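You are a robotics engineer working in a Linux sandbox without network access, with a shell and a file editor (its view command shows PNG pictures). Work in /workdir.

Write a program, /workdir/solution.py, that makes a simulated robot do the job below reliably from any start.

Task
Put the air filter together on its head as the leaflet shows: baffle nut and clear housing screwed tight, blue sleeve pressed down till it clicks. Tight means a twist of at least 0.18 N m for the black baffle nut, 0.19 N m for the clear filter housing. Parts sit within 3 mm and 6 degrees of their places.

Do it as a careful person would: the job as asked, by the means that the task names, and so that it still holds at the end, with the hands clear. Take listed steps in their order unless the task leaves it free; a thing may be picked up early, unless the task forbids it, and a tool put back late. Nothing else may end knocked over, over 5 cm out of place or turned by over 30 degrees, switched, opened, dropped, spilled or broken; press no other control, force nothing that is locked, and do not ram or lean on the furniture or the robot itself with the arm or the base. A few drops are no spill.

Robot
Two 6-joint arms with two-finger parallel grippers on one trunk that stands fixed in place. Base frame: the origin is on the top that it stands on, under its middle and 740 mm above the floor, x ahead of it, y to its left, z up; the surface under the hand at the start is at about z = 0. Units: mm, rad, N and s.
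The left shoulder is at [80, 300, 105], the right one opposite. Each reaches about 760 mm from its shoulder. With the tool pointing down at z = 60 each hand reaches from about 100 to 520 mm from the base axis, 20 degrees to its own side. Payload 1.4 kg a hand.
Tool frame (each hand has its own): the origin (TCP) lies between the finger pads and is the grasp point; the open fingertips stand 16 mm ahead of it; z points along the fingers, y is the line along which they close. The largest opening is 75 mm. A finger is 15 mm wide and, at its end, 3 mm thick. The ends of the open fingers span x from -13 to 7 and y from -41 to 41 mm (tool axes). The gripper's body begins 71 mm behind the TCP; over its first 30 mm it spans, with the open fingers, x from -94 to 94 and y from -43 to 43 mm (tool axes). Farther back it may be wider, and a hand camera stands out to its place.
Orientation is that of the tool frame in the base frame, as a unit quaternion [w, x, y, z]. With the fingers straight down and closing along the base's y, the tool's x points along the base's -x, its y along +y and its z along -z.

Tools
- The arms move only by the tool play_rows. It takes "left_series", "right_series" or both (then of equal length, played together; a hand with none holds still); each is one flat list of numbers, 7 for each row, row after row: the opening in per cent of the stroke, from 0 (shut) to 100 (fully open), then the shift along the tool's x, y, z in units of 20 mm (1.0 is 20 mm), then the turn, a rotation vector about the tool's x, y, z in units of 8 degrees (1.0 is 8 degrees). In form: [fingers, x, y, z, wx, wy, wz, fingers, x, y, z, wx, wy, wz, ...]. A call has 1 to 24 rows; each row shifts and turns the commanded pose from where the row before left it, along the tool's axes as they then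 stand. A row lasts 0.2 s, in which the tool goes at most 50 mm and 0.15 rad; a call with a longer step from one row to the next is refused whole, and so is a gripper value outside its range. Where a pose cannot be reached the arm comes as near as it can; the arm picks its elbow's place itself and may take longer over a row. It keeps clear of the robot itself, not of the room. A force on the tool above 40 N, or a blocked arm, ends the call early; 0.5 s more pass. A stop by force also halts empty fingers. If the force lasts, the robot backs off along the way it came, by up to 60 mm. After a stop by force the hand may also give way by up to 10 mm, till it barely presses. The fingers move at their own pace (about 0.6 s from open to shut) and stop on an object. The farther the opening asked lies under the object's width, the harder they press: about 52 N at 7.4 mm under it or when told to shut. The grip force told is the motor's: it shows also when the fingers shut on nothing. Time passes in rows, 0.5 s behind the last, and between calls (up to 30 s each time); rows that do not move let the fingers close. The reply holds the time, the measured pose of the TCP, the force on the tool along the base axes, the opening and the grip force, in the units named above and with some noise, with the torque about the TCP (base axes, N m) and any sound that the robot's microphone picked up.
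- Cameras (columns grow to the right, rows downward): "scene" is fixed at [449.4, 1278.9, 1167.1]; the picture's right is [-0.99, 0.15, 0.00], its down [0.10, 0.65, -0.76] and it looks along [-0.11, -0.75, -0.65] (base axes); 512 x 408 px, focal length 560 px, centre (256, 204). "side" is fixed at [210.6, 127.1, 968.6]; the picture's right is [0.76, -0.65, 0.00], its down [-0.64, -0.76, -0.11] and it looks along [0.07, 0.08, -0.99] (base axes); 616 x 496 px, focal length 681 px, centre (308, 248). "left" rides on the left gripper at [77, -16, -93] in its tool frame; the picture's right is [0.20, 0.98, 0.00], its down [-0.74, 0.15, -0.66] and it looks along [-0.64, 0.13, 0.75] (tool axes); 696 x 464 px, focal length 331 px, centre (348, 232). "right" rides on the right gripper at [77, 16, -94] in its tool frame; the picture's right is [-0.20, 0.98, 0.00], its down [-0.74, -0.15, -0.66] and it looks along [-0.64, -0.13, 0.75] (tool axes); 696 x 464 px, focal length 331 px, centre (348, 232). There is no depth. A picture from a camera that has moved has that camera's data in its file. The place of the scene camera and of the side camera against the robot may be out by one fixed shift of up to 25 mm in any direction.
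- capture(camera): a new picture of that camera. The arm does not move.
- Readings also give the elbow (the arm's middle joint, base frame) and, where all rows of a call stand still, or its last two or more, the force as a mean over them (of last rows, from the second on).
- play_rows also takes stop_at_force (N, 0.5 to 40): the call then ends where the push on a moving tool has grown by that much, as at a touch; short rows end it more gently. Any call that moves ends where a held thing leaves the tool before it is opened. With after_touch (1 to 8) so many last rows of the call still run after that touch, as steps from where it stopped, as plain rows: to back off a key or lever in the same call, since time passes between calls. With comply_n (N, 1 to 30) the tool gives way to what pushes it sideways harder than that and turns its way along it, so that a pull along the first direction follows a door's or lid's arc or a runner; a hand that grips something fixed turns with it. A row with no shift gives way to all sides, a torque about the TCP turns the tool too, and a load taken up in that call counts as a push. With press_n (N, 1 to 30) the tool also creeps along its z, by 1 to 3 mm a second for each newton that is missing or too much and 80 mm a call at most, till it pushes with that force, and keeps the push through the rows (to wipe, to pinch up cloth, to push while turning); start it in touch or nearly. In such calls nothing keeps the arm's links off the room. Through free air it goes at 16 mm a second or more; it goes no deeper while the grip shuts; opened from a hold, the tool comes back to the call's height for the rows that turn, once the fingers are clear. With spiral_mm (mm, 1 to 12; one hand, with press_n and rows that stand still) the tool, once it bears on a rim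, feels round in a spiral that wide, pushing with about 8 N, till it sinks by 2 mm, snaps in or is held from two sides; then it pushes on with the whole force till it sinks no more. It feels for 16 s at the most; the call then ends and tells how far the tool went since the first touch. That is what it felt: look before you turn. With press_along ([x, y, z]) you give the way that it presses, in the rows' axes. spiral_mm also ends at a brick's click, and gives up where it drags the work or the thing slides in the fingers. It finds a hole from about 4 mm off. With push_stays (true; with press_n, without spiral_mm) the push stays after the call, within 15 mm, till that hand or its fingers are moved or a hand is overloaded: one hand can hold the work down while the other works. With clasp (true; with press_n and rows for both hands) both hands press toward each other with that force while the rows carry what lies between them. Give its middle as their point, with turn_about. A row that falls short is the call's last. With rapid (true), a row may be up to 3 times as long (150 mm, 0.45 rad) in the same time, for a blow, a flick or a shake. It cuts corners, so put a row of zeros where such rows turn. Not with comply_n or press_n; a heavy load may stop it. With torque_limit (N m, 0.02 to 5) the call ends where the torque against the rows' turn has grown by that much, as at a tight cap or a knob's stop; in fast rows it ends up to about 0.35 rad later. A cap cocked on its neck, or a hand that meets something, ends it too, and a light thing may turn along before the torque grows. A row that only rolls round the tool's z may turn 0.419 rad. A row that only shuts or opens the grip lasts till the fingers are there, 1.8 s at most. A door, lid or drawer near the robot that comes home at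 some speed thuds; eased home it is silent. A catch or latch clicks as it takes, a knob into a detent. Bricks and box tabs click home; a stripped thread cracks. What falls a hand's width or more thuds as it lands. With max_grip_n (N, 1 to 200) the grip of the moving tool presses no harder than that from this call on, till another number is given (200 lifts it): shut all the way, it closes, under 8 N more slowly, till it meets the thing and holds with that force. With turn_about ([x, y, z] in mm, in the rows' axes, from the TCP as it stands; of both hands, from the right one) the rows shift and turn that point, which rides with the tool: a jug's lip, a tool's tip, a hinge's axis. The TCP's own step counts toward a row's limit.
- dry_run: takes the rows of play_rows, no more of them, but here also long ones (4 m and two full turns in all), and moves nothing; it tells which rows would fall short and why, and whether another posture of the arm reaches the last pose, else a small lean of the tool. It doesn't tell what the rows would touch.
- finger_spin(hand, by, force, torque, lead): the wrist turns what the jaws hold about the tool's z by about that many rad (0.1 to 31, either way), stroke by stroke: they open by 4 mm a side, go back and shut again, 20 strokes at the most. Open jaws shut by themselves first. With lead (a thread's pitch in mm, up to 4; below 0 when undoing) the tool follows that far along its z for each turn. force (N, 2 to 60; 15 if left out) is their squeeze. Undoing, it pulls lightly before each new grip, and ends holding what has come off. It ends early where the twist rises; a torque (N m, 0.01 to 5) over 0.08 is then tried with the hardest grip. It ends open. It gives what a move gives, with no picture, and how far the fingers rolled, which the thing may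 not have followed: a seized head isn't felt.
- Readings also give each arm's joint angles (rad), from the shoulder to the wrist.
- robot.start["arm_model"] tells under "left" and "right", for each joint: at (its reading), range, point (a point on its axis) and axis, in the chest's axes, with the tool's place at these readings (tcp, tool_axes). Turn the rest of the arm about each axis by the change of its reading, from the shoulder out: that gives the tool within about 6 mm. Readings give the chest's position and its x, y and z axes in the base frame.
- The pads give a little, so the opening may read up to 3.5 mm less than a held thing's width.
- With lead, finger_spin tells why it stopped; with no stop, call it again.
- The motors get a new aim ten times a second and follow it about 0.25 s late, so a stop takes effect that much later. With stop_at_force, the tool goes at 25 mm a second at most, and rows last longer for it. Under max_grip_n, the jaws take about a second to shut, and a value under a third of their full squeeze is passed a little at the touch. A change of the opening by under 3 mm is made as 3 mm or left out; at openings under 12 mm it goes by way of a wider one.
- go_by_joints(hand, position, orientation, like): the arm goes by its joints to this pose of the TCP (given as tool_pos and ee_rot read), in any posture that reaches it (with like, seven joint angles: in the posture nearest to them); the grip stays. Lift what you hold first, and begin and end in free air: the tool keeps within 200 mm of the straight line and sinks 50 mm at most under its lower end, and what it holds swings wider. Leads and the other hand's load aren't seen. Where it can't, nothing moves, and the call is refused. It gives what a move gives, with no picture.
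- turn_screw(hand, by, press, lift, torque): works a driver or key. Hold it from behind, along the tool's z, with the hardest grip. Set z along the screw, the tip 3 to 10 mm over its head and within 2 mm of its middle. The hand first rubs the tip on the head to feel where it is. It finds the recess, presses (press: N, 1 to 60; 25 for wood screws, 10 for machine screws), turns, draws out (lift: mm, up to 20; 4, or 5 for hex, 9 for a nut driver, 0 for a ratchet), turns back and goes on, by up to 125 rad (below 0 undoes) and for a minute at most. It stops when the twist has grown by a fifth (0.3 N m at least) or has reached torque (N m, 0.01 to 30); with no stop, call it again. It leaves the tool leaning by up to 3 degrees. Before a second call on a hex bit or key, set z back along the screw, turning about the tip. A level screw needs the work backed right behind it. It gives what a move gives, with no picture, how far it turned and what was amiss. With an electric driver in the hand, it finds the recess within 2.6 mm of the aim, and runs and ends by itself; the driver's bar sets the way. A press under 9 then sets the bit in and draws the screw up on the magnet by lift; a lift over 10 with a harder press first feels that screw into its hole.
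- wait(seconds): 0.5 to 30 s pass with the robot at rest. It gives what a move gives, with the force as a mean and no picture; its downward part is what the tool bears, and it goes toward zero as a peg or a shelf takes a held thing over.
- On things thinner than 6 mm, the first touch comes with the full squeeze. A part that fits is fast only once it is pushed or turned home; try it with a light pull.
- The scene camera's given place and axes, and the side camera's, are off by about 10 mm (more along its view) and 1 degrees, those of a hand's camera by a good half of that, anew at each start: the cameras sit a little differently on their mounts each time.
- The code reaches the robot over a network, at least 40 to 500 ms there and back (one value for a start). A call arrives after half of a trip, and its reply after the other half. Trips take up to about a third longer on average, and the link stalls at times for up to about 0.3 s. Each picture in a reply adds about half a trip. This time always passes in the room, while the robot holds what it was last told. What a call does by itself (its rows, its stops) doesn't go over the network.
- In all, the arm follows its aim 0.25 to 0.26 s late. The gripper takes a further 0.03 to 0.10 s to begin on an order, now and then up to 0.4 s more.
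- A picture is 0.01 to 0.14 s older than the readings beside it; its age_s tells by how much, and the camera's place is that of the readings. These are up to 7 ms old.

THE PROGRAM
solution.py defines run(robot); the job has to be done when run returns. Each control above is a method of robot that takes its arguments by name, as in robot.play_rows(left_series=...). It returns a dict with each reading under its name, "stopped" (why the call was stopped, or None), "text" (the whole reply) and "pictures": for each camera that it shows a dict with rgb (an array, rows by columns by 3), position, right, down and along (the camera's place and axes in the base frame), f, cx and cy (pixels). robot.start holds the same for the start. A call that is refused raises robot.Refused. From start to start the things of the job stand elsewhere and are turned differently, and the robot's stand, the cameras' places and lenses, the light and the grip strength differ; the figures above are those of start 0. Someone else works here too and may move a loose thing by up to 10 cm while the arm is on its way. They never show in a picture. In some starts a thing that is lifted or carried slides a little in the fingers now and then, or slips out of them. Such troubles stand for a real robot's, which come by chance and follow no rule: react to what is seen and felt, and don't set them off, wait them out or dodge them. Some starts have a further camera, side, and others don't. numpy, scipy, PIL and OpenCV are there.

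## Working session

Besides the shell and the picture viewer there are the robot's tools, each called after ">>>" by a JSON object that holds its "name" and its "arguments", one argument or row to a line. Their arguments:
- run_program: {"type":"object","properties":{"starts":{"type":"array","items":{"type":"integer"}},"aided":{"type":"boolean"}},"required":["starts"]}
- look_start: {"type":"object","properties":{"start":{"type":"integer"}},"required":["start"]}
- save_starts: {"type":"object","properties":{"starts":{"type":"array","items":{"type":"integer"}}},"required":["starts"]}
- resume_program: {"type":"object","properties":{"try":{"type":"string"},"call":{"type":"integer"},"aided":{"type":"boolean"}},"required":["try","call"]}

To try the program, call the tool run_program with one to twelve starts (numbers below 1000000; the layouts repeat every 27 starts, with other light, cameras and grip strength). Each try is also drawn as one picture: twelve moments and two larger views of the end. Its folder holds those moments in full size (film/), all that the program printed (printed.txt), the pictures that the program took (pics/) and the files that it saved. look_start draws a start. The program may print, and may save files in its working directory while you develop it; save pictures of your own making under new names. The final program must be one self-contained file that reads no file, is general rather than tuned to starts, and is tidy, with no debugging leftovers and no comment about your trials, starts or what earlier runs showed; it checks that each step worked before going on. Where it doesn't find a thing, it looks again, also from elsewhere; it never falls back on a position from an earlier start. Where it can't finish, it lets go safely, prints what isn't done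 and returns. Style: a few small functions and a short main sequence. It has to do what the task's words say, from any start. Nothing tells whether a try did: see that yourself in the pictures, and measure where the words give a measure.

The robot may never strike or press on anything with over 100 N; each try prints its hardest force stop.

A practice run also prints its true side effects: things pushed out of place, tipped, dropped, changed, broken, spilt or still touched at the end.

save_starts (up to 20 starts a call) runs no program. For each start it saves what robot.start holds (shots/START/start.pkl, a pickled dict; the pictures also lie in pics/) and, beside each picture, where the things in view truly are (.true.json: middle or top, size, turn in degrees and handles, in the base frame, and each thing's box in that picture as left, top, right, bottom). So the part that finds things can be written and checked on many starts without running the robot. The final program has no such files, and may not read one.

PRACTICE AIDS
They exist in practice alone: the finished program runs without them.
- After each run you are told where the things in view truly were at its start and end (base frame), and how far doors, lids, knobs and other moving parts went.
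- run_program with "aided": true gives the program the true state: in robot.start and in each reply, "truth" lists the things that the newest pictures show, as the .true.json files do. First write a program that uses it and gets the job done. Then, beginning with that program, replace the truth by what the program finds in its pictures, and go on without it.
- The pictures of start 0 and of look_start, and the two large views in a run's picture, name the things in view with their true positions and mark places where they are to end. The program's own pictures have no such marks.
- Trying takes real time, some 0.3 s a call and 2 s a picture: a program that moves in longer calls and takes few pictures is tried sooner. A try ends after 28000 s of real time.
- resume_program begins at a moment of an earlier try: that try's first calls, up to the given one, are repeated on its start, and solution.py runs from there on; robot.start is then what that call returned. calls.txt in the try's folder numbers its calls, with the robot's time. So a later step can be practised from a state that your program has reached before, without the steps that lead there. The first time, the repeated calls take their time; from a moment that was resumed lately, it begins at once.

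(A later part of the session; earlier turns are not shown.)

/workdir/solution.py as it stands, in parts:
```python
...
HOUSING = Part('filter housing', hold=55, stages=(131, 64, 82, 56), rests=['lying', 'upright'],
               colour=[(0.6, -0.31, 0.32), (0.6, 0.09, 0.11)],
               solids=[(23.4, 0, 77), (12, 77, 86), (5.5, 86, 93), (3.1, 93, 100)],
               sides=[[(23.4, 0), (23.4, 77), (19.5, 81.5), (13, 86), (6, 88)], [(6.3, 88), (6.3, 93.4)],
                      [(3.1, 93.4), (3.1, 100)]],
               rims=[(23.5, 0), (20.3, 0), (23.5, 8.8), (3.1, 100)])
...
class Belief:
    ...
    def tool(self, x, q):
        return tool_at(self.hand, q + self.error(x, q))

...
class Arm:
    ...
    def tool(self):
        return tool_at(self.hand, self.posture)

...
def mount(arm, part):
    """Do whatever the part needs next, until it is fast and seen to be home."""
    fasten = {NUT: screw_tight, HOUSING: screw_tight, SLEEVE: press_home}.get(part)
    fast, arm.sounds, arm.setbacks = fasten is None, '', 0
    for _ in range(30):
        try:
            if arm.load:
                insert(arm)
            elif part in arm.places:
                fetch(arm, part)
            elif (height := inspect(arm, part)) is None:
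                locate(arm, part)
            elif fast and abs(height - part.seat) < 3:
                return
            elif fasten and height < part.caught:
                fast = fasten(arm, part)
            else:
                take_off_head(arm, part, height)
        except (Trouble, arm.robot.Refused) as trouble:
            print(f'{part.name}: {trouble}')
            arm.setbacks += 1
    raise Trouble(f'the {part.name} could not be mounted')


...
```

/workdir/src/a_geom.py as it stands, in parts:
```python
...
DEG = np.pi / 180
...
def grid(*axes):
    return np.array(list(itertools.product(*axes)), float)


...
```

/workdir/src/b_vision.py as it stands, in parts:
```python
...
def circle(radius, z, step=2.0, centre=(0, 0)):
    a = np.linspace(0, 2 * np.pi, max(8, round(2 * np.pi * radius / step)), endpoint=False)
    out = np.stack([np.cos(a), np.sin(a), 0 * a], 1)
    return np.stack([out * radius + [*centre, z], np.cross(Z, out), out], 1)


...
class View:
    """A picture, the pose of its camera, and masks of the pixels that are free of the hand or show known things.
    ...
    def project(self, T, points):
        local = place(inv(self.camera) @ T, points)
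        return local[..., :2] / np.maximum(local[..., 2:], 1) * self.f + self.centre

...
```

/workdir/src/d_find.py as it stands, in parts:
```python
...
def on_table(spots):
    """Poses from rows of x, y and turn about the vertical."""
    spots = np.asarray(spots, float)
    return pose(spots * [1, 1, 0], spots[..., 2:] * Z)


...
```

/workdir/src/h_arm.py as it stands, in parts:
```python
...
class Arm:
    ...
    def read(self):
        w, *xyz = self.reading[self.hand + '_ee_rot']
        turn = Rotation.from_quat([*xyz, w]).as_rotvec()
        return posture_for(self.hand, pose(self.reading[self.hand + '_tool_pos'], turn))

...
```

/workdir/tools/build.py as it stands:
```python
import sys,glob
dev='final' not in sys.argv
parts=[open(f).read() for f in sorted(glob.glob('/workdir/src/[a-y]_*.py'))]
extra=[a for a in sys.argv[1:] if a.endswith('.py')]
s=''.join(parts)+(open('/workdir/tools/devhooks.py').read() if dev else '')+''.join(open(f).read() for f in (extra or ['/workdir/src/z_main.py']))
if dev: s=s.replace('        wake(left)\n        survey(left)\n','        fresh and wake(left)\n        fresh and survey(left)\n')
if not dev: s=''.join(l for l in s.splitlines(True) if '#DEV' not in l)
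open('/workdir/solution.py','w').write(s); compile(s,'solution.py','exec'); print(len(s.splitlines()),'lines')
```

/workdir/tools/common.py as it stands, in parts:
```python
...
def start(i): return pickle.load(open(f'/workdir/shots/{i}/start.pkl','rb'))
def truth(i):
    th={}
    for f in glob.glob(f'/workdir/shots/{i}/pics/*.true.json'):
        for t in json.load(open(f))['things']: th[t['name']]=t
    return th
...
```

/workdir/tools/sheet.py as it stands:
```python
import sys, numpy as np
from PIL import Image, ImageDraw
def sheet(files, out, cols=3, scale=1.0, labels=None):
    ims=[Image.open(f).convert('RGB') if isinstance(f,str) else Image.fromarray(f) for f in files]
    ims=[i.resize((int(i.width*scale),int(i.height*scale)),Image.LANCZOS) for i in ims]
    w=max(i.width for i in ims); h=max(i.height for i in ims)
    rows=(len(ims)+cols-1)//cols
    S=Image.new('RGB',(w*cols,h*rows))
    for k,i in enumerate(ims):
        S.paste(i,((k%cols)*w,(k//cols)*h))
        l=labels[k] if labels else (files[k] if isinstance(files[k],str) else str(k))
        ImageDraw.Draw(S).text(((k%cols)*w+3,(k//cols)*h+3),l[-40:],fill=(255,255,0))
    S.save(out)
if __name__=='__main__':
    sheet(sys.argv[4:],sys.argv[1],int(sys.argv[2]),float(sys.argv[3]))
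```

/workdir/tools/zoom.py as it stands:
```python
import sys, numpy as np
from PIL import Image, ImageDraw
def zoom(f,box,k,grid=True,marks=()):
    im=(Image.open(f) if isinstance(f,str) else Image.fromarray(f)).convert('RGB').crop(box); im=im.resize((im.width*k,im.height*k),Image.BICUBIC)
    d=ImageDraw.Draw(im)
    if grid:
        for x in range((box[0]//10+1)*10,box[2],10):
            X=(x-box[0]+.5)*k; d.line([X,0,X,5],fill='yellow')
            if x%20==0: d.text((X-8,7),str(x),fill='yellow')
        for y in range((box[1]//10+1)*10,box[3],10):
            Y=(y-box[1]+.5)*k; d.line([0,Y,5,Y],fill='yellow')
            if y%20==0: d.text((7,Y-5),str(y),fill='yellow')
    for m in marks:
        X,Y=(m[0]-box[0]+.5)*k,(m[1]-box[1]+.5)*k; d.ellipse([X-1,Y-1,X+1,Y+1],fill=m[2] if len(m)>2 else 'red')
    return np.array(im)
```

View /workdir/runs/037_start1005/film.png

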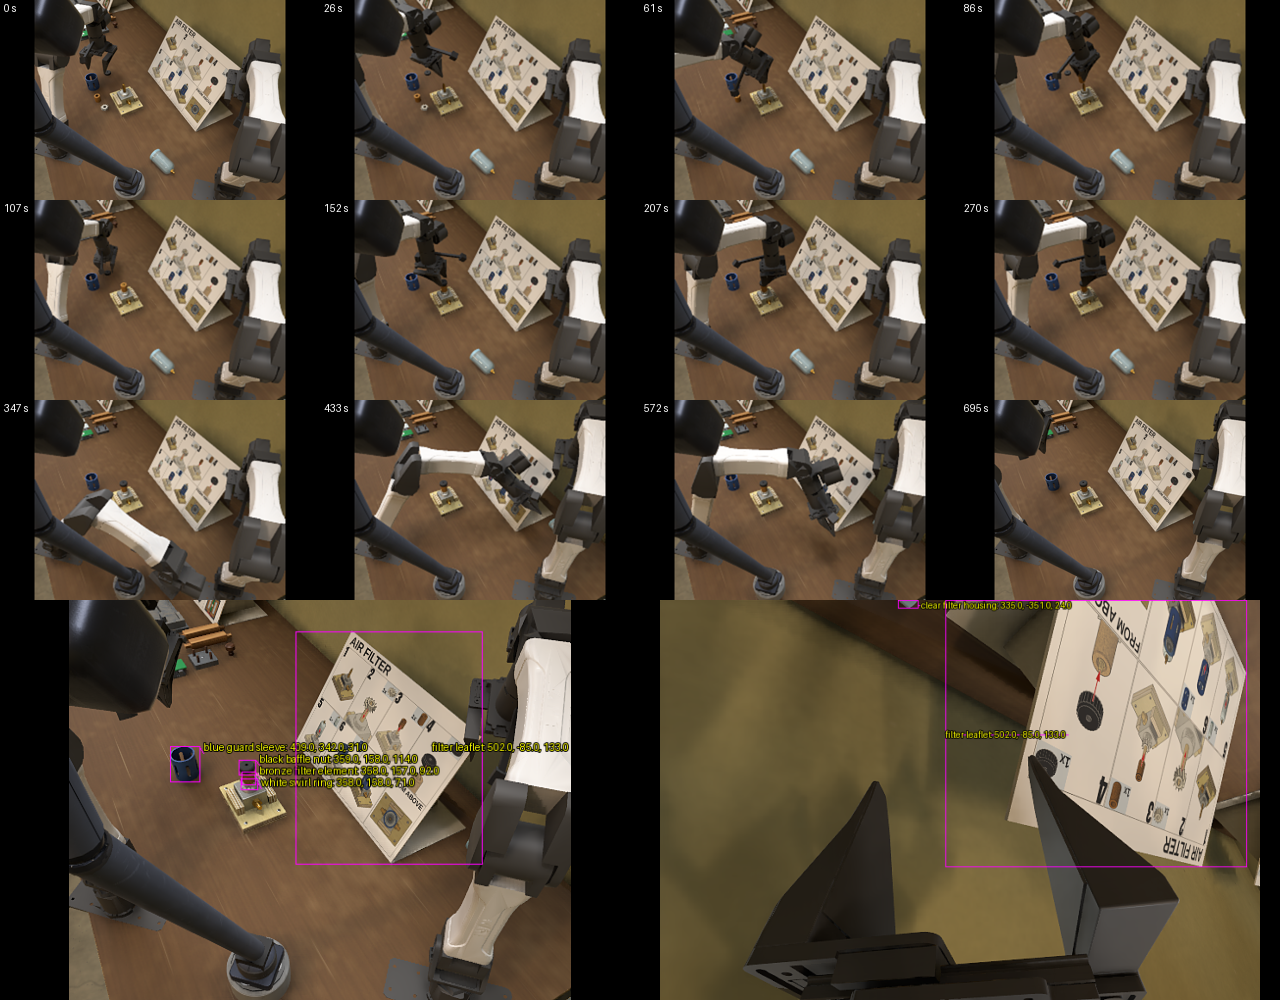

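```bash
cd /workdir; python3 tools/build.py
```

```text
1610 lines
```

>>> {"name": "run_program", "arguments": {
  "starts": [1004,1005],
  "aided": true
}}

```text
start 1004: the program ran to its end; ended at 703 s after 415 calls; force stops 0; side effects: none; picture: runs/038_start1004/film.png
truly, at the start (base frame, mm): white swirl ring middle [352.0, -72.0, 5.0], turned -132.0 degrees; bronze filter element middle [60.0, -63.0, 16.0], turned -178.0 degrees; black baffle nut middle [243.0, 160.0, 6.0], turned -31.0 degrees; clear filter housing middle [264.0, -113.0, 23.0], turned -54.0 degrees; blue guard sleeve middle [358.0, 182.0, 31.0], turned -86.0 degrees; filter leaflet middle [529.0, -112.0, 133.0], turned -133.0 degrees; green pane middle [666.0, 501.0, 21.0], turned -135.0 degrees; white pane middle [725.0, 560.0, 21.0], turned -135.0 degrees
truly, at the end (base frame, mm): white swirl ring middle [253.0, 52.0, 71.0], turned -81.0 degrees; bronze filter element middle [253.0, 51.0, 92.0], turned 131.0 degrees; black baffle nut middle [252.0, 52.0, 114.0], turned 157.0 degrees; clear filter housing middle [252.0, 52.0, 106.0], turned -107.0 degrees; blue guard sleeve middle [252.0, 52.0, 87.0], turned -112.0 degrees; filter leaflet middle [530.0, -112.0, 133.0], turned -133.0 degrees
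filter element: it slipped out of the fingers
filter element: it slipped out of the fingers
baffle nut: it has been moved
baffle nut: it is no longer in its place
filter housing: it is no longer in its place

start 1005: the program ran to its end; ended at 598 s after 345 calls; force stops 0; side effects: none; picture: runs/038_start1005/film.png
truly, at the start (base frame, mm): white swirl ring middle [300.0, 233.0, 5.0], turned 139.0 degrees; bronze filter element middle [333.0, 281.0, 16.0], turned 113.0 degrees; black baffle nut middle [514.0, 319.0, 6.0], turned -82.0 degrees; clear filter housing middle [107.0, -87.0, 23.0], turned -31.0 degrees; blue guard sleeve middle [409.0, 342.0, 31.0], turned -46.0 degrees; filter leaflet middle [502.0, -85.0, 133.0], turned -135.0 degrees
truly, at the end (base frame, mm): white swirl ring middle [358.0, 158.0, 71.0], turned 118.0 degrees; bronze filter element middle [359.0, 158.0, 92.0], turned 84.0 degrees; black baffle nut middle [359.0, 158.0, 114.0], turned 81.0 degrees; clear filter housing middle [359.0, 158.0, 106.0], turned 68.0 degrees; blue guard sleeve middle [359.0, 158.0, 87.0], turned -80.0 degrees; filter leaflet middle [502.0, -85.0, 133.0], turned -135.0 degrees
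```

```bash
cd /workdir; grep -E "PLAN|TROUBLE" runs/038_start1004/log.txt runs/038_start1005/log.txt runs/034_start302/log.txt; sed -n 26,47p runs/037_start1004/calls.txt | tr '\n' ';'; ls runs/037_start1004/pics | tail -12; ls runs/037_start1005/pics | wc -l; ls runs/037_start1005/film
```

```text
runs/038_start1004/log.txt:PLAN swirl ring -3.7 tilt 37 
runs/038_start1004/log.txt:PLAN filter element -3.4 tilt 7 
runs/038_start1004/log.txt:TROUBLE filter element it slipped out of the fingers
runs/038_start1004/log.txt:PLAN filter element -3.9 tilt -65 
runs/038_start1004/log.txt:TROUBLE filter element it slipped out of the fingers
runs/038_start1004/log.txt:PLAN filter element -5.2 tilt -65 
runs/038_start1004/log.txt:PLAN baffle nut -2.6 tilt 15 
runs/038_start1004/log.txt:TROUBLE baffle nut it has been moved
runs/038_start1004/log.txt:PLAN baffle nut -3.0 tilt 15 
runs/038_start1004/log.txt:TROUBLE baffle nut it is no longer in its place
runs/038_start1004/log.txt:PLAN baffle nut -2.7 tilt 15 
runs/038_start1004/log.txt:PLAN filter housing -4.0 tilt 77 
runs/038_start1004/log.txt:TROUBLE filter housing it is no longer in its place
runs/038_start1004/log.txt:PLAN filter housing -inf tilt 0 
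runs/038_start1004/log.txt:PLAN filter housing -3.6 tilt 55 
runs/038_start1004/log.txt:PLAN guard sleeve -2.7 tilt 22 
runs/038_start1005/log.txt:PLAN swirl ring -3.7 tilt 37 
runs/038_start1005/log.txt:PLAN filter element -2.5 tilt 15 
runs/038_start1005/log.txt:PLAN baffle nut -2.6 tilt 15 
runs/038_start1005/log.txt:PLAN filter housing -8.3 tilt 77 
runs/038_start1005/log.txt:PLAN guard sleeve -2.7 tilt 30 
runs/034_start302/log.txt:PLAN swirl ring -3.7 tilt 15 
runs/034_start302/log.txt:PLAN filter element -3.5 tilt -7 
runs/034_start302/log.txt:PLAN baffle nut -2.6 tilt 15 
runs/034_start302/log.txt:PLAN filter housing -4.6 tilt 65 
runs/034_start302/log.txt:PLAN guard sleeve -2.7 tilt 30 
26 50.2 s play_rows;27 52.9 s play_rows;28 53.0 s capture;29 54.5 s play_rows;30 55.3 s play_rows;31 55.3 s capture;32 56.4 s play_rows;33 56.5 s capture;34 57.4 s play_rows;35 58.6 s play_rows;36 59.4 s play_rows;37 60.8 s play_rows;38 60.9 s capture;39 63.8 s play_rows;40 63.8 s capture;41 68.2 s play_rows;42 68.3 s capture;43 69.2 s play_rows;44 71.4 s play_rows;45 72.3 s play_rows;46 73.9 s play_rows;47 75.9 s play_rows;034_left.json
034_left.png
038_left.json
038_left.png
040_left.json
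040_left.png
046_left.json
046_left.png
048_left.json
048_left.png
051_left.json
051_left.png
210
00_0s.png
01_26s.png
02_61s.png
03_86s.png
04_107s.png
05_152s.png
06_207s.png
07_270s.png
08_347s.png
09_433s.png
10_572s.png
11_695s.png
```

```bash
cd /workdir; ls runs/037_start1004/pics | tr '\n' ' '; python3 - <<'EOF'
from PIL import Image
import glob,json
fs=sorted(glob.glob('runs/037_start1004/pics/*left.png'))[-6:]
W=Image.new('RGB',(464*3,310*2))
for i,f in enumerate(fs):
    W.paste(Image.open(f).resize((464,310)),(464*(i%3),310*(i//3)))
    j=json.load(open(f[:-4]+'.json')); print(f,j['position'],j['along'])
W.save('view/s.png')
EOF
```

```text
000_left.json 000_left.png 000_right.json 000_right.png 000_scene.json 000_scene.png 000_side.json 000_side.png 003_left.json 003_left.png 005_left.json 005_left.png 007_left.json 007_left.png 013_left.json 013_left.png 015_left.json 015_left.png 018_left.json 018_left.png 020_left.json 020_left.png 023_left.json 023_left.png 025_left.json 025_left.png 028_left.json 028_left.png 030_left.json 030_left.png 034_left.json 034_left.png 038_left.json 038_left.png 040_left.json 040_left.png 046_left.json 046_left.png 048_left.json 048_left.png 051_left.json 051_left.png runs/037_start1004/pics/034_left.png [392.3, 93.4, 118.0] [-0.1806, -0.9568, -0.2278]
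runs/037_start1004/pics/038_left.png [384.3, 61.1, 69.8] [-0.1817, -0.9593, -0.2162]
runs/037_start1004/pics/040_left.png [378.6, 50.4, 55.5] [-0.184, -0.9589, -0.2164]
runs/037_start1004/pics/046_left.png [392.4, 95.7, 117.0] [-0.1665, -0.9582, -0.2325]
runs/037_start1004/pics/048_left.png [162.6, 142.4, 141.0] [0.7158, -0.697, 0.0408]
runs/037_start1004/pics/051_left.png [367.7, 293.7, 62.0] [0.9988, 0.0151, 0.0467]
```

View /workdir/view/s.png

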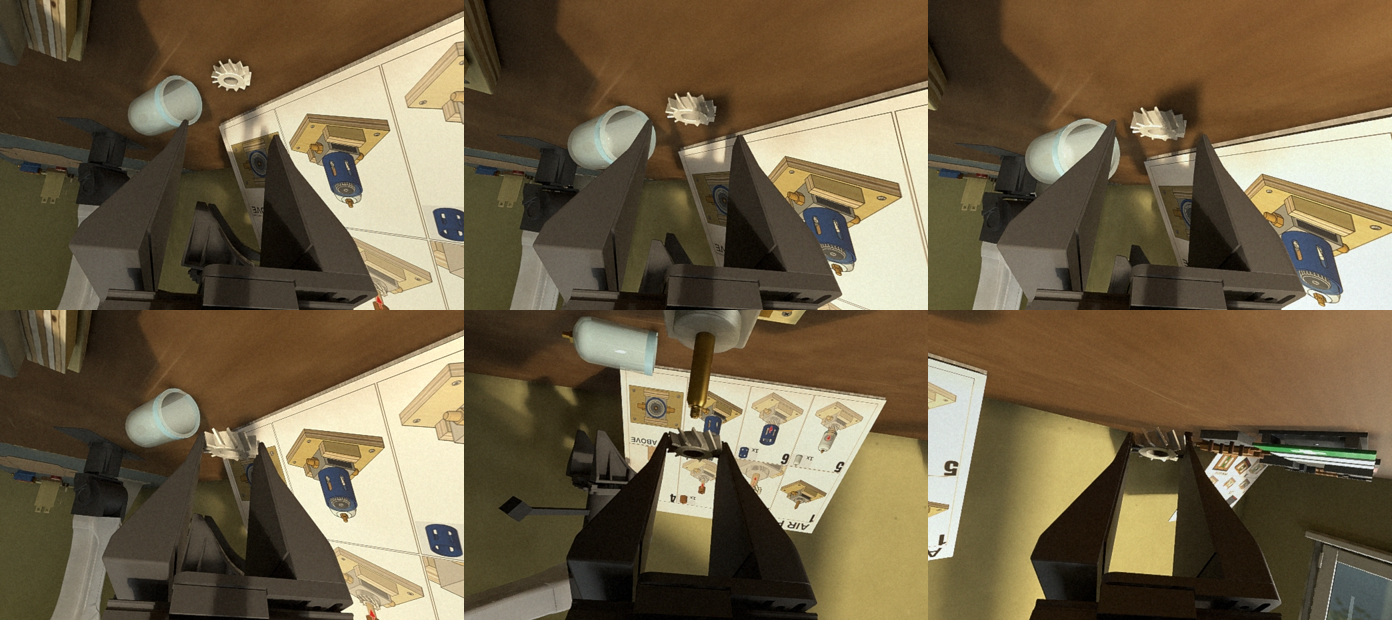

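```bash
cd /workdir; python3 - <<'EOF'
from PIL import Image, ImageDraw
import glob,json
fs=sorted(glob.glob('runs/037_start1005/pics/*left.png'))
js=[json.load(open(f[:-4]+'.json')) for f in fs]
print(js[50].keys())
for i,(f,j) in enumerate(zip(fs,js)):
    if 34<=i<=56: print(i,f[-12:],j.get('time_s'),j['position'],j['along'])
EOF
awk '$2>285 && $2<400' runs/037_start1005/calls.txt | tr '\n' ';' | sed 's/ s play_rows/p/g; s/ s capture/C/g'
```

```text
dict_keys(['position', 'right', 'down', 'along', 'f', 'cx', 'cy', 'age_s'])
34 211_left.png None [294.0, 51.9, 280.6] [0.2491, 0.7348, -0.6308]
35 215_left.png None [32.0, -7.5, 194.2] [0.1837, -0.6273, -0.7568]
36 219_left.png None [60.0, -8.0, 146.8] [0.1935, -0.6367, -0.7465]
37 222_left.png None [68.7, -8.3, 129.4] [0.1939, -0.6379, -0.7454]
38 231_left.png None [220.8, 156.5, 259.4] [0.7061, -0.2509, -0.6621]
39 233_left.png None [6.2, 59.8, 268.0] [0.4461, -0.4664, -0.7638]
40 235_left.png None [127.9, 33.6, 299.6] [0.3718, -0.1004, -0.9228]
41 242_left.png None [296.4, -253.6, 131.7] [-0.3123, -0.7052, -0.6366]
42 251_left.png None [281.9, 73.7, 270.4] [0.0981, 0.326, -0.9403]
43 253_left.png None [332.9, -56.9, 254.9] [-0.1734, -0.7331, -0.6576]
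44 255_left.png None [314.8, -107.9, 277.9] [-0.0354, -0.3294, -0.9435]
45 259_left.png None [168.7, -260.0, 262.4] [0.6212, 0.0278, -0.7831]
46 263_left.png None [237.1, 206.2, 268.2] [0.7903, -0.1371, -0.5973]
47 265_left.png None [279.9, -149.0, 304.2] [0.3251, 0.0314, -0.9452]
48 269_left.png None [238.6, 220.1, 271.2] [0.7816, -0.2493, -0.5717]
49 271_left.png None [224.4, -98.4, 258.1] [0.5554, -0.1703, -0.8141]
50 274_left.png None [231.8, -207.8, 277.4] [0.3968, -0.138, -0.9074]
51 278_left.png None [228.7, 208.3, 268.8] [0.8061, -0.1623, -0.5691]
52 280_left.png None [211.1, -225.8, 265.5] [0.5589, 0.0344, -0.8285]
53 284_left.png None [250.6, 215.1, 279.0] [0.7337, -0.2207, -0.6426]
54 288_left.png None [283.5, -177.5, 266.3] [-0.054, -0.4469, -0.893]
55 291_left.png None [205.4, -207.3, 260.4] [0.55, -0.1661, -0.8185]
56 295_left.png None [252.7, 208.1, 283.4] [0.738, -0.1219, -0.6637]
161 290.0p;162 293.7p;163 294.7p;164 300.0p;165 302.0p;166 303.6p;167 312.1p;168 315.4p;169 316.3p;170 321.7p;171 323.1p;172 324.0p;173 328.2p;174 329.1p;175 330.1p;176 331.4p;177 332.9p;178 332.9C;179 334.0p;180 339.4p;181 340.9p;182 341.0C;183 342.6p;184 343.5p;185 344.3p;186 344.3C;187 345.4p;188 346.2p;189 346.2C;190 347.1p;191 347.9p;192 348.6p;193 349.8p;194 350.5p;195 353.3p;196 355.9p;197 355.9C;198 359.6p;199 359.7C;200 363.1p;201 363.2C;202 366.8p;203 369.1p;204 370.1p;205 375.9p;206 380.7p;207 380.8C;208 382.1p;209 382.8p;210 383.6p;211 385.3p;212 386.6p;213 388.0p;214 392.4p;215 392.4C;216 395.6p;217 395.6C;
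```

```bash
cd /workdir; python3 - <<'EOF'
from PIL import Image
import glob,json
fs=sorted(glob.glob('runs/037_start1005/pics/*left.png'))
fs=[fs[i] for i in (35,37,39,40,41,44,45,50,52)]
W=Image.new('RGB',(464*3,310*3))
for i,f in enumerate(fs):
    W.paste(Image.open(f).resize((464,310)),(464*(i%3),310*(i//3)))
W.save('view/s.png')
EOF
```

```text
(no output)
```

View /workdir/view/s.png

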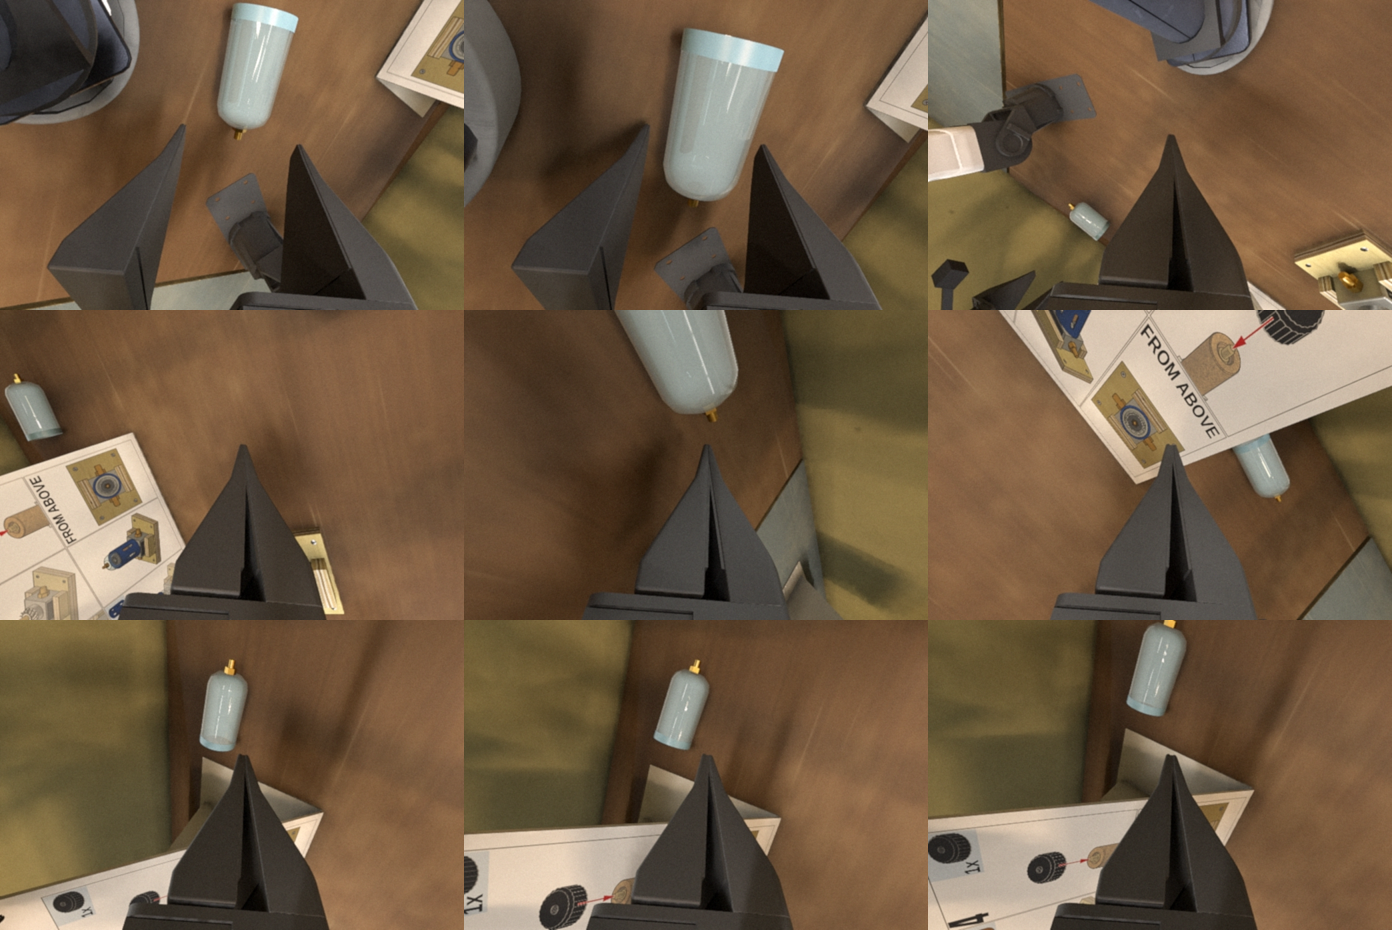

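```bash
cd /workdir; sed -n 30,80p tools/lib.py; cat tools/common.py | head -30; python3 - <<'EOF'
exec(open('/workdir/tools/lib.py').read())
for n in range(27):
    t=truth(n); t=t if isinstance(t,list) else list(t.values())
    L=[x for x in t if 'leaflet' in x['name']][0]
    print(n,L['centre'][:2],L['yaw'],'side' in start(n)['pictures'],end=' | ')
EOF
```

```text
    p=NAMES[t['name']]
    if t['tilt']<45: return pose(np.array(t['centre'])-p.height/2*Z)
    y=(t['yaw']+SIGN*90)*DEG; a=np.array([np.cos(y),np.sin(y),0]); return frame(np.array(t['centre'])-50*a,a,Z)
SIGN=-1
def note(*a): pass
def trace(*a): pass
def keep(*a): pass
def sketch(*a): pass
def checkpoint(*a,**k): pass
_CALLS=[0]
def loadfit(f):
    d=pickle.load(open(f,"rb")); v=View(dict(rgb=d["rgb"],f=d["f"],cx=348,cy=232),d["camera"]); v.free=np.unpackbits(d["free"])[:464*696].reshape(464,696); return v,d
FIX={0:(262,118,46),1:(286,127,90),2:(325,128,45),3:(359,155,45),4:(362,164,45),5:(262,72,45),6:(362,155,45),7:(350,162,45),8:(297,95,45),9:(345,140,45),10:(280,175,45),11:(362,165,45),12:(360,157,45),13:(297,90,45),14:(322,115,45),15:(345,205,45),16:(360,130,45),17:(330,180,45),18:(345,150,45),19:(363,161,45),20:(365,155,45),21:(250,95,90),22:(292,89,45),23:(350,205,45),24:(378,178,45),25:(369,173,45),26:(400,10,0)}
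class FakeRobot:
    def __init__(s,n): s.start=start(n)
def fake(n):
    tr=truth(n); L=tr['filter leaflet']; F=FIXTURE; F.mounted=(); x,y,a=FIX[n%27]
    places={LEAFLET:on_table([*L['centre'][:2],L['yaw']*DEG])@LEAFLET_FACE,F:on_table([x,y,a*DEG])}
    for k,p in NAMES.items():
        T=true_pose(tr[k]); places[p]=T if p is not HOUSING else on_table([*tr[k]['centre'][:2],(tr[k]['yaw']-90)*DEG])@p.rests[0]
    r=FakeRobot(n); a,b=Arm(r,'left',places),Arm(r,'right',places); a.other,b.other=b,a
    return a,b,F
def teleport(arm,q):
    T=tool_at(arm.hand,np.array(q)); x,y,z,w=Rotation.from_matrix(T[:3,:3]).as_quat()
    arm.reading=dict(arm.reading); arm.reading[arm.hand+'_tool_pos']=T[:3,3]; arm.reading[arm.hand+'_ee_rot']=[w,x,y,z]
import pickle, json, glob, numpy as np
from scipy.spatial.transform import Rotation as Rot
def start(i): return pickle.load(open(f'/workdir/shots/{i}/start.pkl','rb'))
def truth(i):
    th={}
    for f in glob.glob(f'/workdir/shots/{i}/pics/*.true.json'):
        for t in json.load(open(f))['things']: th[t['name']]=t
    return th
def back(p,u,v,z):
    d=np.array(p['along'])+np.array(p['right'])*(u-p['cx'])/p['f']+np.array(p['down'])*(v-p['cy'])/p['f']
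    o=np.array(p['position']); return o+d*(z-o[2])/d[2]
def proj(p,X):
    d=np.array(X,float)-np.array(p['position'])
    return np.stack([p['cx']+p['f']*(d@np.array(p['right']))/(d@np.array(p['along'])),p['cy']+p['f']*(d@np.array(p['down']))/(d@np.array(p['along']))],-1)
def qmat(q): return Rot.from_quat([q[1],q[2],q[3],q[0]]).as_matrix()
0 [473.0, -25.0] -140.0 True | 1 [567.0, -15.0] -84.0 True | 2 [476.0, -99.0] -143.0 True | 3 [619.0, -14.0] -143.0 True | 4 [584.0, -23.0] -133.0 True | 5 [529.0, -112.0] -133.0 True | 6 [502.0, -85.0] -135.0 True | 7 [589.0, -13.0] -135.0 True | 8 [498.0, -155.0] -131.0 True | 9 [547.0, -36.0] -130.0 True | 10 [470.0, -84.0] -136.0 True | 11 [547.0, -67.0] -139.0 True | 12 [532.0, -71.0] -133.0 True | 13 [540.0, -93.0] -131.0 True | 14 [471.0, -154.0] -129.0 True | 15 [535.0, 28.0] -127.0 True | 16 [546.0, -83.0] -142.0 True | 17 [532.0, -29.0] -140.0 True | 18 [548.0, -44.0] -137.0 True | 19 [612.0, -28.0] -131.0 True | 20 [490.0, -79.0] -136.0 True | 21 [549.0, 39.0] -82.0 True | 22 [540.0, -95.0] -137.0 True | 23 [517.0, -24.0] -136.0 True | 24 [540.0, -58.0] -136.0 True | 25 [496.0, -59.0] -128.0 True | 26 [453.0, -215.0] 163.0 True | 
```

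```bash
cd /workdir; python3 - <<'EOF'
exec(open('/workdir/tools/lib.py').read())
W=Image.new('RGB',(512*3,408*2))
for i,n in enumerate((0,3,6,15,21,26)):
    L=truth(n)['filter leaflet']; T=on_table([*L['centre'][:2],L['yaw']*DEG]); v=View(start(n)['pictures']['scene'])
    im=v.rgb.astype(np.uint8).copy()
    for y,c in ((96.5,(255,0,255)),(150,(0,255,0)),(200,(0,255,255))):
        for u in v.project(T,grid(np.arange(-800,800,40),[y],[0])): cv2.circle(im,tuple(int(k) for k in u),1,c,-1)
    W.paste(Image.fromarray(im),(512*(i%3),408*(i//3)))
W.save('view/s.png')
EOF
```

```text
(no output)
```

View /workdir/view/s.png

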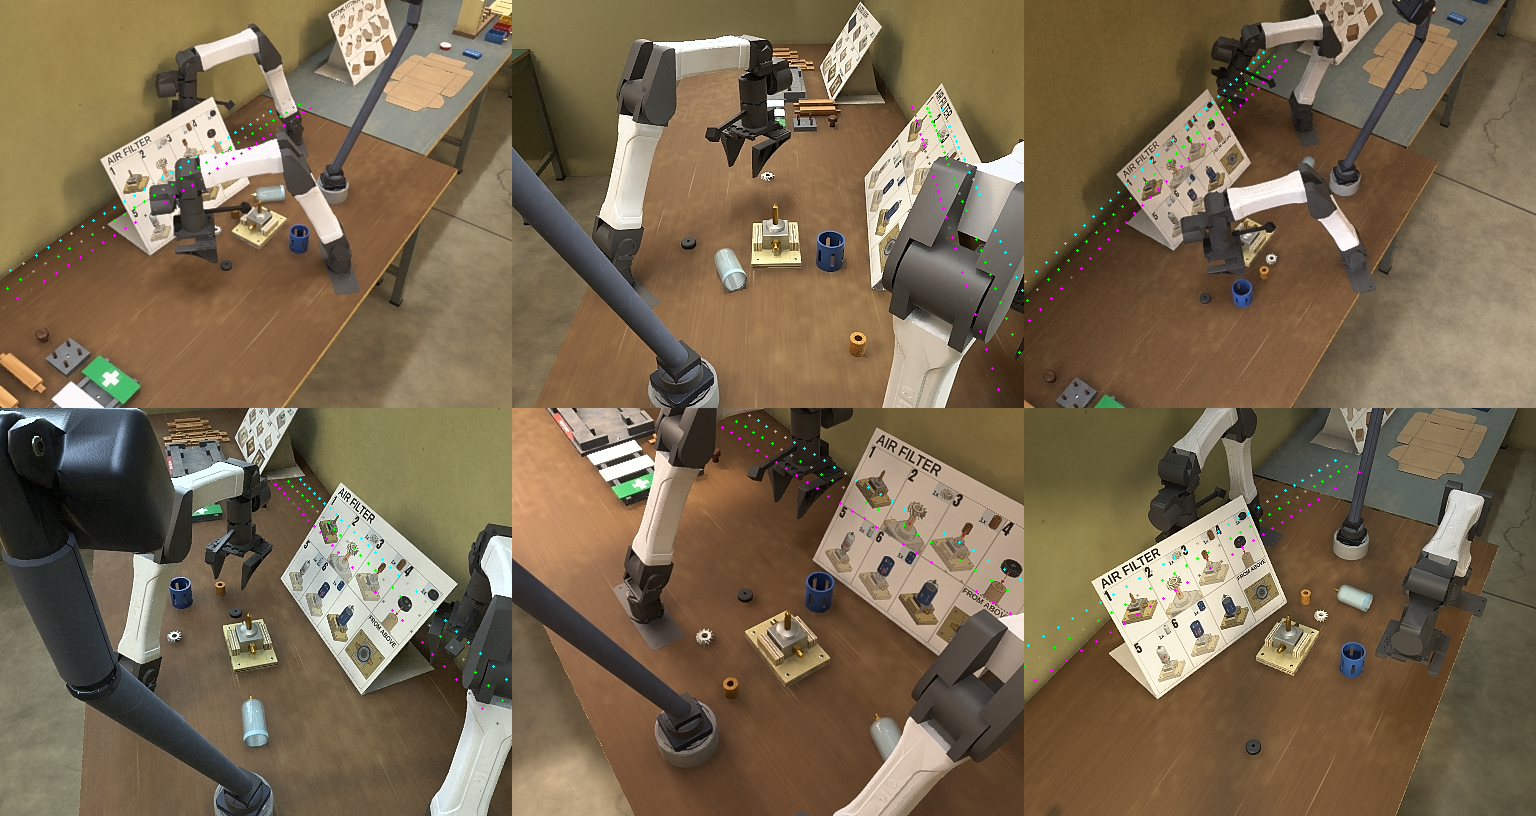

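```bash
cd /workdir; cat > resume.txt <<'EOF'
/workdir/runs/038_start1005/ck_done_nut.pkl
del left.places[HOUSING]; HOUSING.last_seen = left.tool[:3, 3]; left.aperture = 0; del to_do[1:] #t=350
EOF
python3 - <<'EOF'
import json,glob
for n in (242,):
    j=json.load(open(f'/workdir/runs/037_start1005/pics/{n}_left.json')); print(j)
EOF
sed -i 's/for _ in range(30):/for _ in range(4):/' solution.py
```

```text
{'position': [296.4, -253.6, 131.7], 'right': [0.1733, -0.7011, 0.6917], 'down': [-0.9341, 0.1057, 0.3411], 'along': [-0.3123, -0.7052, -0.6366], 'f': 331.3, 'cx': 348.0, 'cy': 232.0, 'age_s': 0.114}
```

>>> {"name": "resume_program", "arguments": {
  "try": "037_start1005",
  "call": 194,
  "aided": true
}}

```text
start 1005: the program ran to its end; ended at 409 s after 54 calls; force stops 0; side effects: none; picture: runs/039_start1005/film.png
truly, at the start (base frame, mm): white swirl ring middle [300.0, 233.0, 5.0], turned 139.0 degrees; bronze filter element middle [333.0, 281.0, 16.0], turned 113.0 degrees; black baffle nut middle [514.0, 319.0, 6.0], turned -82.0 degrees; clear filter housing middle [107.0, -87.0, 23.0], turned -31.0 degrees; blue guard sleeve middle [409.0, 342.0, 31.0], turned -46.0 degrees; filter leaflet middle [502.0, -85.0, 133.0], turned -135.0 degrees
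truly, at the end (base frame, mm): white swirl ring middle [358.0, 158.0, 71.0], turned 114.0 degrees; bronze filter element middle [358.0, 157.0, 92.0], turned 86.0 degrees; black baffle nut middle [359.0, 158.0, 114.0], turned 78.0 degrees; clear filter housing middle [359.0, 158.0, 111.0], turned 66.0 degrees; blue guard sleeve middle [409.0, 342.0, 31.0], turned -46.0 degrees; filter leaflet middle [502.0, -85.0, 133.0], turned -135.0 degrees
filter housing: the arm was stopped on its way
Giving up, as the filter housing could not be mounted. Not done: filter housing
```

```bash
cd /workdir; grep -v -E "^  (measure|sight)" runs/039_start1005/log.txt | sed -E 's/ +/ /g' | cut -c1-230 | head -60
```

```text
travel left [ 1.13 0.33 1.66 1.45 2.49 -0.38] 2 short 0
#194 t=352 l play_r10 [219.4 -6.1 100.1] F 0.3 2.3 -2.4 M -0.04 0.1 -0.08 op 9.8 0.1 stopped in row 5 (left hand): the held thing left the tool; the commanded pose is now the measured one {'stopped in row 5 (left hand)': 'the held
TROUBLE filter housing the arm was stopped on its way
travel left [ 1.06 0.23 1.63 1.39 2.38 -0.37] 2 short 0
#195 t=354 l play_r6 [306. 123.7 173.4] F 1.7 -4.8 1.2 M -0.04 0.08 0.03 op 0.0 40.3 
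 NOW clear filter housing [335.0, -65.0, 24.0] tilt 90
INSPECT filter housing 0.16 [-0.02 -0.06 63.57 0.03 0.09 -0. ]
INSPECT filter housing 0.23 [ 0.48 -2.93 57.19 4.56 -2.67 0. ]
travel left [1.16 0.07 1.62 1.24 1.25 0.57] 2 short 0
#197 t=358 l play_r13 [110.1 -2.4 176.3] F 1.2 -0.1 -0.9 M 0.01 -0.05 -0.03 op 0.0 40.2 
travel left [0.53 0.11 1.71 1. 1.06 0.96] 2 short 0
#199 t=361 l play_r9 [296.3 30.6 165.1] F -0.1 0.4 2.4 M 0.07 0.03 0.0 op 0.0 40.1 
 at filter housing [337.63 -62.04 23.4 ]
PLAN filter housing -5.6 tilt 77 
#201 t=364 l play_r1 max_grip_n=60 [296.4 29.6 164.9] F -3.3 1.6 -2.2 M 0.02 -0.01 -0.01 op 64.8 0.0 
travel left [ 1.24 0.61 1.22 1.17 2.02 -0.8 ] 4 short 0
#202 t=369 l play_r23 [294.2 -69.1 106. ] F -0.7 5.2 -0.9 M -0.05 0.05 0.06 op 64.8 0.1 
 confirm 0.57 [362. -16.55 26.9 ]
 at filter housing [337.83 -60.77 23.4 ]
#204 t=371 l play_r4 [318.9 -64.1 57.6] F -0.9 -0.8 1.8 M 0.04 0.07 0.03 op 64.8 0.1 
#205 t=372 l play_r1 [320.6 -64.3 56.6] F -1.8 5.0 0.2 M 0.0 -0.04 0.03 op 64.8 0.1 
#206 t=372 l play_r1 [319. -64.4 54.8] F -1.9 3.1 0.3 M -0.04 -0.06 0.0 op 64.8 0.2 
#208 t=374 l play_r2 [328.8 -65. 40. ] F -3.2 6.6 -0.1 M 0.03 -0.07 0.01 op 64.8 0.1 
#209 t=374 l play_r1 [328.2 -62.9 36.5] F 1.4 -3.2 0.2 M 0.04 -0.01 0.01 op 64.8 0.1 
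#210 t=375 l play_r1 [327.9 -63.2 36.8] F 1.7 -4.9 -0.5 M 0.02 -0.07 0.01 op 64.8 0.0 
#212 t=376 l play_r1 [332.9 -62.9 33.1] F -2.1 5.1 1.1 M 0.04 0.0 0.01 op 64.8 0.2 
#213 t=377 l play_r1 [332.4 -63.3 30.6] F 0.0 0.0 2.1 M -0.03 0.14 0.03 op 64.8 0.0 
#214 t=378 l play_r1 max_grip_n=45 [332.6 -63.5 30.2] F 1.2 -4.8 2.1 M 0.03 0.1 -0.01 op 46.0 41.3 
#215 t=379 l play_r1 [332.8 -64.2 37. ] F -1.0 2.7 -2.4 M -0.04 -0.02 -0.01 op 46.0 41.3 
#216 t=380 l play_r4 [293. -65.2 106.3] F 1.7 -3.0 -0.9 M -0.03 0.06 -0.03 op 46.0 41.0 
travel left [ 0.74 -0.61 2.54 -0.07 2.24 0.19] 4 short 0
#218 t=385 l play_r19 [349.8 164.2 191.6] rel [ -1.9 2.5 136.1] F 1.4 -2.7 2.0 M 0.06 0.08 -0.06 op 45.8 40.3 
 TRUTH middle [ -3. -2. 186.] tilt 2 believed [ -3.2 -0.3 186.1] tilt 0.8 lower face [ -3.2 0.4 136.1]
 TRUTH middle [ -3. -2. 186.] tilt 2 believed [ -3.2 -0.3 186.1] tilt 0.8 lower face [ -3.2 0.4 136.1]
align miss [ -1.82 2.4 136.18]
#220 t=386 l play_r1 [353.5 166.8 186.9] rel [ 2.1 1.4 131.5] F -2.8 1.0 0.0 M 0.08 -0.01 0.01 op 45.8 40.7 
 TRUTH middle [ 1. 1. 181.] tilt 1 believed [ 0.4 2.5 181.5] tilt 0.0 lower face [ 0.5 2.5 131.5]
#221 t=387 l play_r1 [353.7 163.7 185.2] rel [ -0.2 -0.9 129.8] F -0.8 0.2 0.0 M 0.06 0.08 0.01 op 45.8 40.3 
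 TRUTH middle [ 2. -1. 180.] tilt 1 believed [ 0.7 -0.7 179.8] tilt 0.2 lower face [ 0.5 -0.7 129.8]
#222 t=387 l play_r1 [354.2 164.2 186.3] rel [ 0.6 -1.1 130.9] F -1.2 0.5 -0.9 M 0.09 -0.01 0.01 op 45.8 40.2 
 TRUTH middle [ 2. -1. 181.] tilt 1 believed [ 1.2 -0.2 180.9] tilt 0.2 lower face [ 1.2 -0.3 130.9]
 TRUTH middle [ 2. -1. 181.] tilt 1 believed [ 1.2 -0.2 180.9] tilt 0.2 lower face [ 1.2 -0.3 130.9]
align miss [ 0.64 -1.13 130.92]
CHECKPOINT over_housing call 223
#224 t=389 l play_r1 [352.6 164.1 182.4] rel [ -0.6 0.1 127. ] F 1.4 -1.7 1.0 M 0.07 0.05 -0.02 op 45.8 40.7 
 TRUTH middle [ 1. -1. 177.] tilt 1 believed [ -0.4 -0.3 177. ] tilt 0.0 lower face [ -0.5 -0.4 127. ]
#225 t=389 l play_r1 [352.6 165.5 177.7] rel [ 0.4 0.9 122.4] F 0.0 -3.0 1.3 M 0.05 0.05 0.06 op 45.8 40.4 
 TRUTH middle [ 0. 0. 172.] tilt 1 believed [ -0.4 1.1 172.4] tilt 0.1 lower face [ -0.4 1. 122.4]
#226 t=390 l play_r1 [352.9 163.3 172.6] rel [ -1. -0.8 117.3] F 0.8 -0.8 2.2 M 0.05 0.07 -0.07 op 45.8 40.1 
 TRUTH middle [ 1. -1. 167.] tilt 1 believed [ -0.1 -1.2 167.3] tilt 0.1 lower face [ -0.1 -1.2 117.3]
#227 t=391 l play_r1 [353.1 164.4 167.3] rel [ 0. 0.1 111.9] F -0.5 0.1 1.6 M 0.04 0.05 -0.06 op 45.8 39.8 
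 TRUTH middle [ 1. -1. 162.] tilt 1 believed [ 0.1 -0. 161.9] tilt 0.1 lower face [ -0. 0.1 111.9]
#228 t=392 l play_r1 [352.4 164.3 161.9] rel [ -0.5 0.5 106.5] F -0.6 0.8 1.0 M 0.07 0.08 -0.04 op 45.8 40.6 
 TRUTH middle [ 1. 0. 157.] tilt 1 believed [ -0.6 -0.1 156.5] tilt 0.2 lower face [ -0.7 0. 106.5]
#229 t=392 l play_r1 [353.5 163.7 158.5] rel [ 0. -0.6 103.1] F 0.2 0.4 1.5 M 0.03 0.04 -0.06 op 45.8 40.6 
 TRUTH middle [ 1. -1. 153.] tilt 1 believed [ 0.5 -0.6 153.1] tilt 0.3 lower face [ 0.4 -0.4 103.1]
#230 t=393 l play_r1 [353.6 164.8 152.8] rel [ 0.8 -0.3 97.5] F -0.5 -1.0 2.2 M 0.06 0.12 0.0 op 45.8 40.5 
 TRUTH middle [ 1. -1. 148.] tilt 1 believed [ 0.6 0.4 147.5] tilt 0.1 lower face [ 0.7 0.4 97.5]
#231 t=394 l play_r1 [352.2 164.3 147.6] rel [-0.7 0.4 92.3] F -1.2 0.5 2.4 M 0.07 0.08 -0.05 op 45.8 40.2 
 TRUTH middle [ 0. 0. 143.] tilt 1 believed [ -0.8 -0.1 142.3] tilt 0.1 lower face [-0.8 -0.2 92.3]
```

>>> {"name": "resume_program", "arguments": {
  "try": "037_start1005",
  "call": 201,
  "aided": true
}}

```text
start 1005: the program ran to its end; ended at 398 s after 21 calls; force stops 0; side effects: none; picture: runs/040_start1005/film.png
truly, at the start (base frame, mm): white swirl ring middle [300.0, 233.0, 5.0], turned 139.0 degrees; bronze filter element middle [333.0, 281.0, 16.0], turned 113.0 degrees; black baffle nut middle [514.0, 319.0, 6.0], turned -82.0 degrees; clear filter housing middle [107.0, -87.0, 23.0], turned -31.0 degrees; blue guard sleeve middle [409.0, 342.0, 31.0], turned -46.0 degrees; filter leaflet middle [502.0, -85.0, 133.0], turned -135.0 degrees
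truly, at the end (base frame, mm): white swirl ring middle [358.0, 158.0, 71.0], turned 114.0 degrees; bronze filter element middle [358.0, 157.0, 92.0], turned 86.0 degrees; black baffle nut middle [359.0, 158.0, 114.0], turned 78.0 degrees; clear filter housing middle [323.0, -336.0, 24.0], turned 129.0 degrees; blue guard sleeve middle [409.0, 342.0, 31.0], turned -46.0 degrees; filter leaflet middle [502.0, -85.0, 133.0], turned -135.0 degrees
filter housing: it cannot be reached
filter housing: it cannot be reached
Giving up, as the filter housing could not be mounted. Not done: filter housing
```

```bash
cd /workdir; grep -v -E "^  (measure|sight)|TRUTH" $(ls -d runs/* | tail -1)/log.txt | sed -E 's/ +/ /g' | cut -c1-200 | head -40
```

```text
travel left [ 0.32 -0.11 1.66 1.25 1.58 0.92] 2 short 0
#194 t=365 l play_r7 [320.9 175.7 193.9] F 3.8 -2.4 3.1 M -0.04 0.06 0.02 op 0.0 3.2 
INSPECT filter housing 0.20 [ 0.23 0.04 64.77 0.22 0.52 0. ]
INSPECT filter housing 0.39 [-2.97 5.5 60.14 -3.98 1.64 0. ]
travel left [ 0.83 -0.14 1.77 1.38 1.29 1.62] 2 short 0
#196 t=368 l play_r6 [174. 48.4 190.5] F 0.1 1.3 -0.9 M 0.01 -0.07 -0.01 op 0.0 2.7 
travel left [ 0.89 -0.23 1.95 1.11 1.21 1.87] 2 short 0
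#198 t=369 l play_r3 [163.2 13.5 185.5] F 1.8 -0.6 1.0 M 0.02 0.03 -0.04 op 0.0 3.3 
travel left [0.42 0.35 1.4 1.27 1. 1.59] 2 short 0
#200 t=371 l play_r6 [362.3 29.5 181.2] F -4.7 0.9 -0.8 M 0.06 -0.04 0.04 op 0.0 3.0 
travel left [0.57 0.02 1.57 1.41 1.64 1.13] 2 short 0
#202 t=375 l play_r8 [285.8 115.6 182.4] F 2.7 -0.7 1.3 M -0.05 0.0 0.02 op 0.0 2.5 
travel left [0.93 0.48 1.33 1.07 0.9 1.49] 2 short 0
#204 t=377 l play_r8 [ 210.1 -126.5 163.1] F -3.4 3.6 -1.5 M 0.09 -0.06 0.01 op 0.0 2.4 
 at filter housing [ 327.25 -328.57 23.4 ]
travel left [ 0. -0.05 1.29 1.48 1.57 0. ] 2 short 0
#206 t=382 l play_r14 [340.4 296.4 267.7] F 2.4 0.2 2.0 M -0.02 0.0 -0.06 op 0.0 2.9 
travel right [ 0. -0.05 1.29 1.48 1.57 0. ] 4 short 0
#207 t=384 r play_r7 [ 338.9 -300.1 265.4] F -2.9 -1.4 -3.8 M -0.03 -0.1 -0.02 op 75.0 0.0 
PLAN filter housing -inf tilt 0 
TROUBLE filter housing it cannot be reached
travel left [0.2 0.13 1.41 1.4 1.32 0.04] 2 short 0
#208 t=386 l play_r4 [344.3 199.7 195.1] F 1.8 -0.2 1.5 M 0.1 0.03 0.05 op 0.0 2.9 
INSPECT filter housing 0.17 [-0.03 -0.05 66.37 0.21 0.14 -0. ]
INSPECT filter housing 0.29 [-3.05 -1.47 64.73 -1.86 -6.19 -0.01]
travel left [1.06 0.66 0.99 0.9 1.5 1.6 ] 4 short 0
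#210 t=390 l play_r15 [ 285.4 -217.8 162.9] F -4.2 6.1 -2.4 M 0.07 0.05 0.02 op 0.0 3.2 
 at filter housing [ 328.31 -329.93 23.4 ]
travel left [ 0. -0.05 1.29 1.48 1.57 0. ] 4 short 0
#212 t=396 l play_r17 [333.9 296.4 269.7] F 2.3 -0.1 3.4 M 0.01 0.0 -0.01 op 0.0 3.2 
travel right [ 0. -0.05 1.29 1.48 1.57 0. ] 2 short 0
#213 t=397 r play_r1 [ 337.1 -300.2 268.2] F 2.8 0.7 1.4 M -0.06 0.04 -0.06 op 75.0 0.1 
PLAN filter housing -inf tilt 0 
TROUBLE filter housing it cannot be reached
travel left [ 0. -0.05 1.29 1.48 1.57 0. ] 2 short 0
#214 t=398 l play_r1 [337.5 300.9 267.7] F -2.6 0.5 -3.4 M 0.04 -0.03 0.05 op 0.0 3.3 
```

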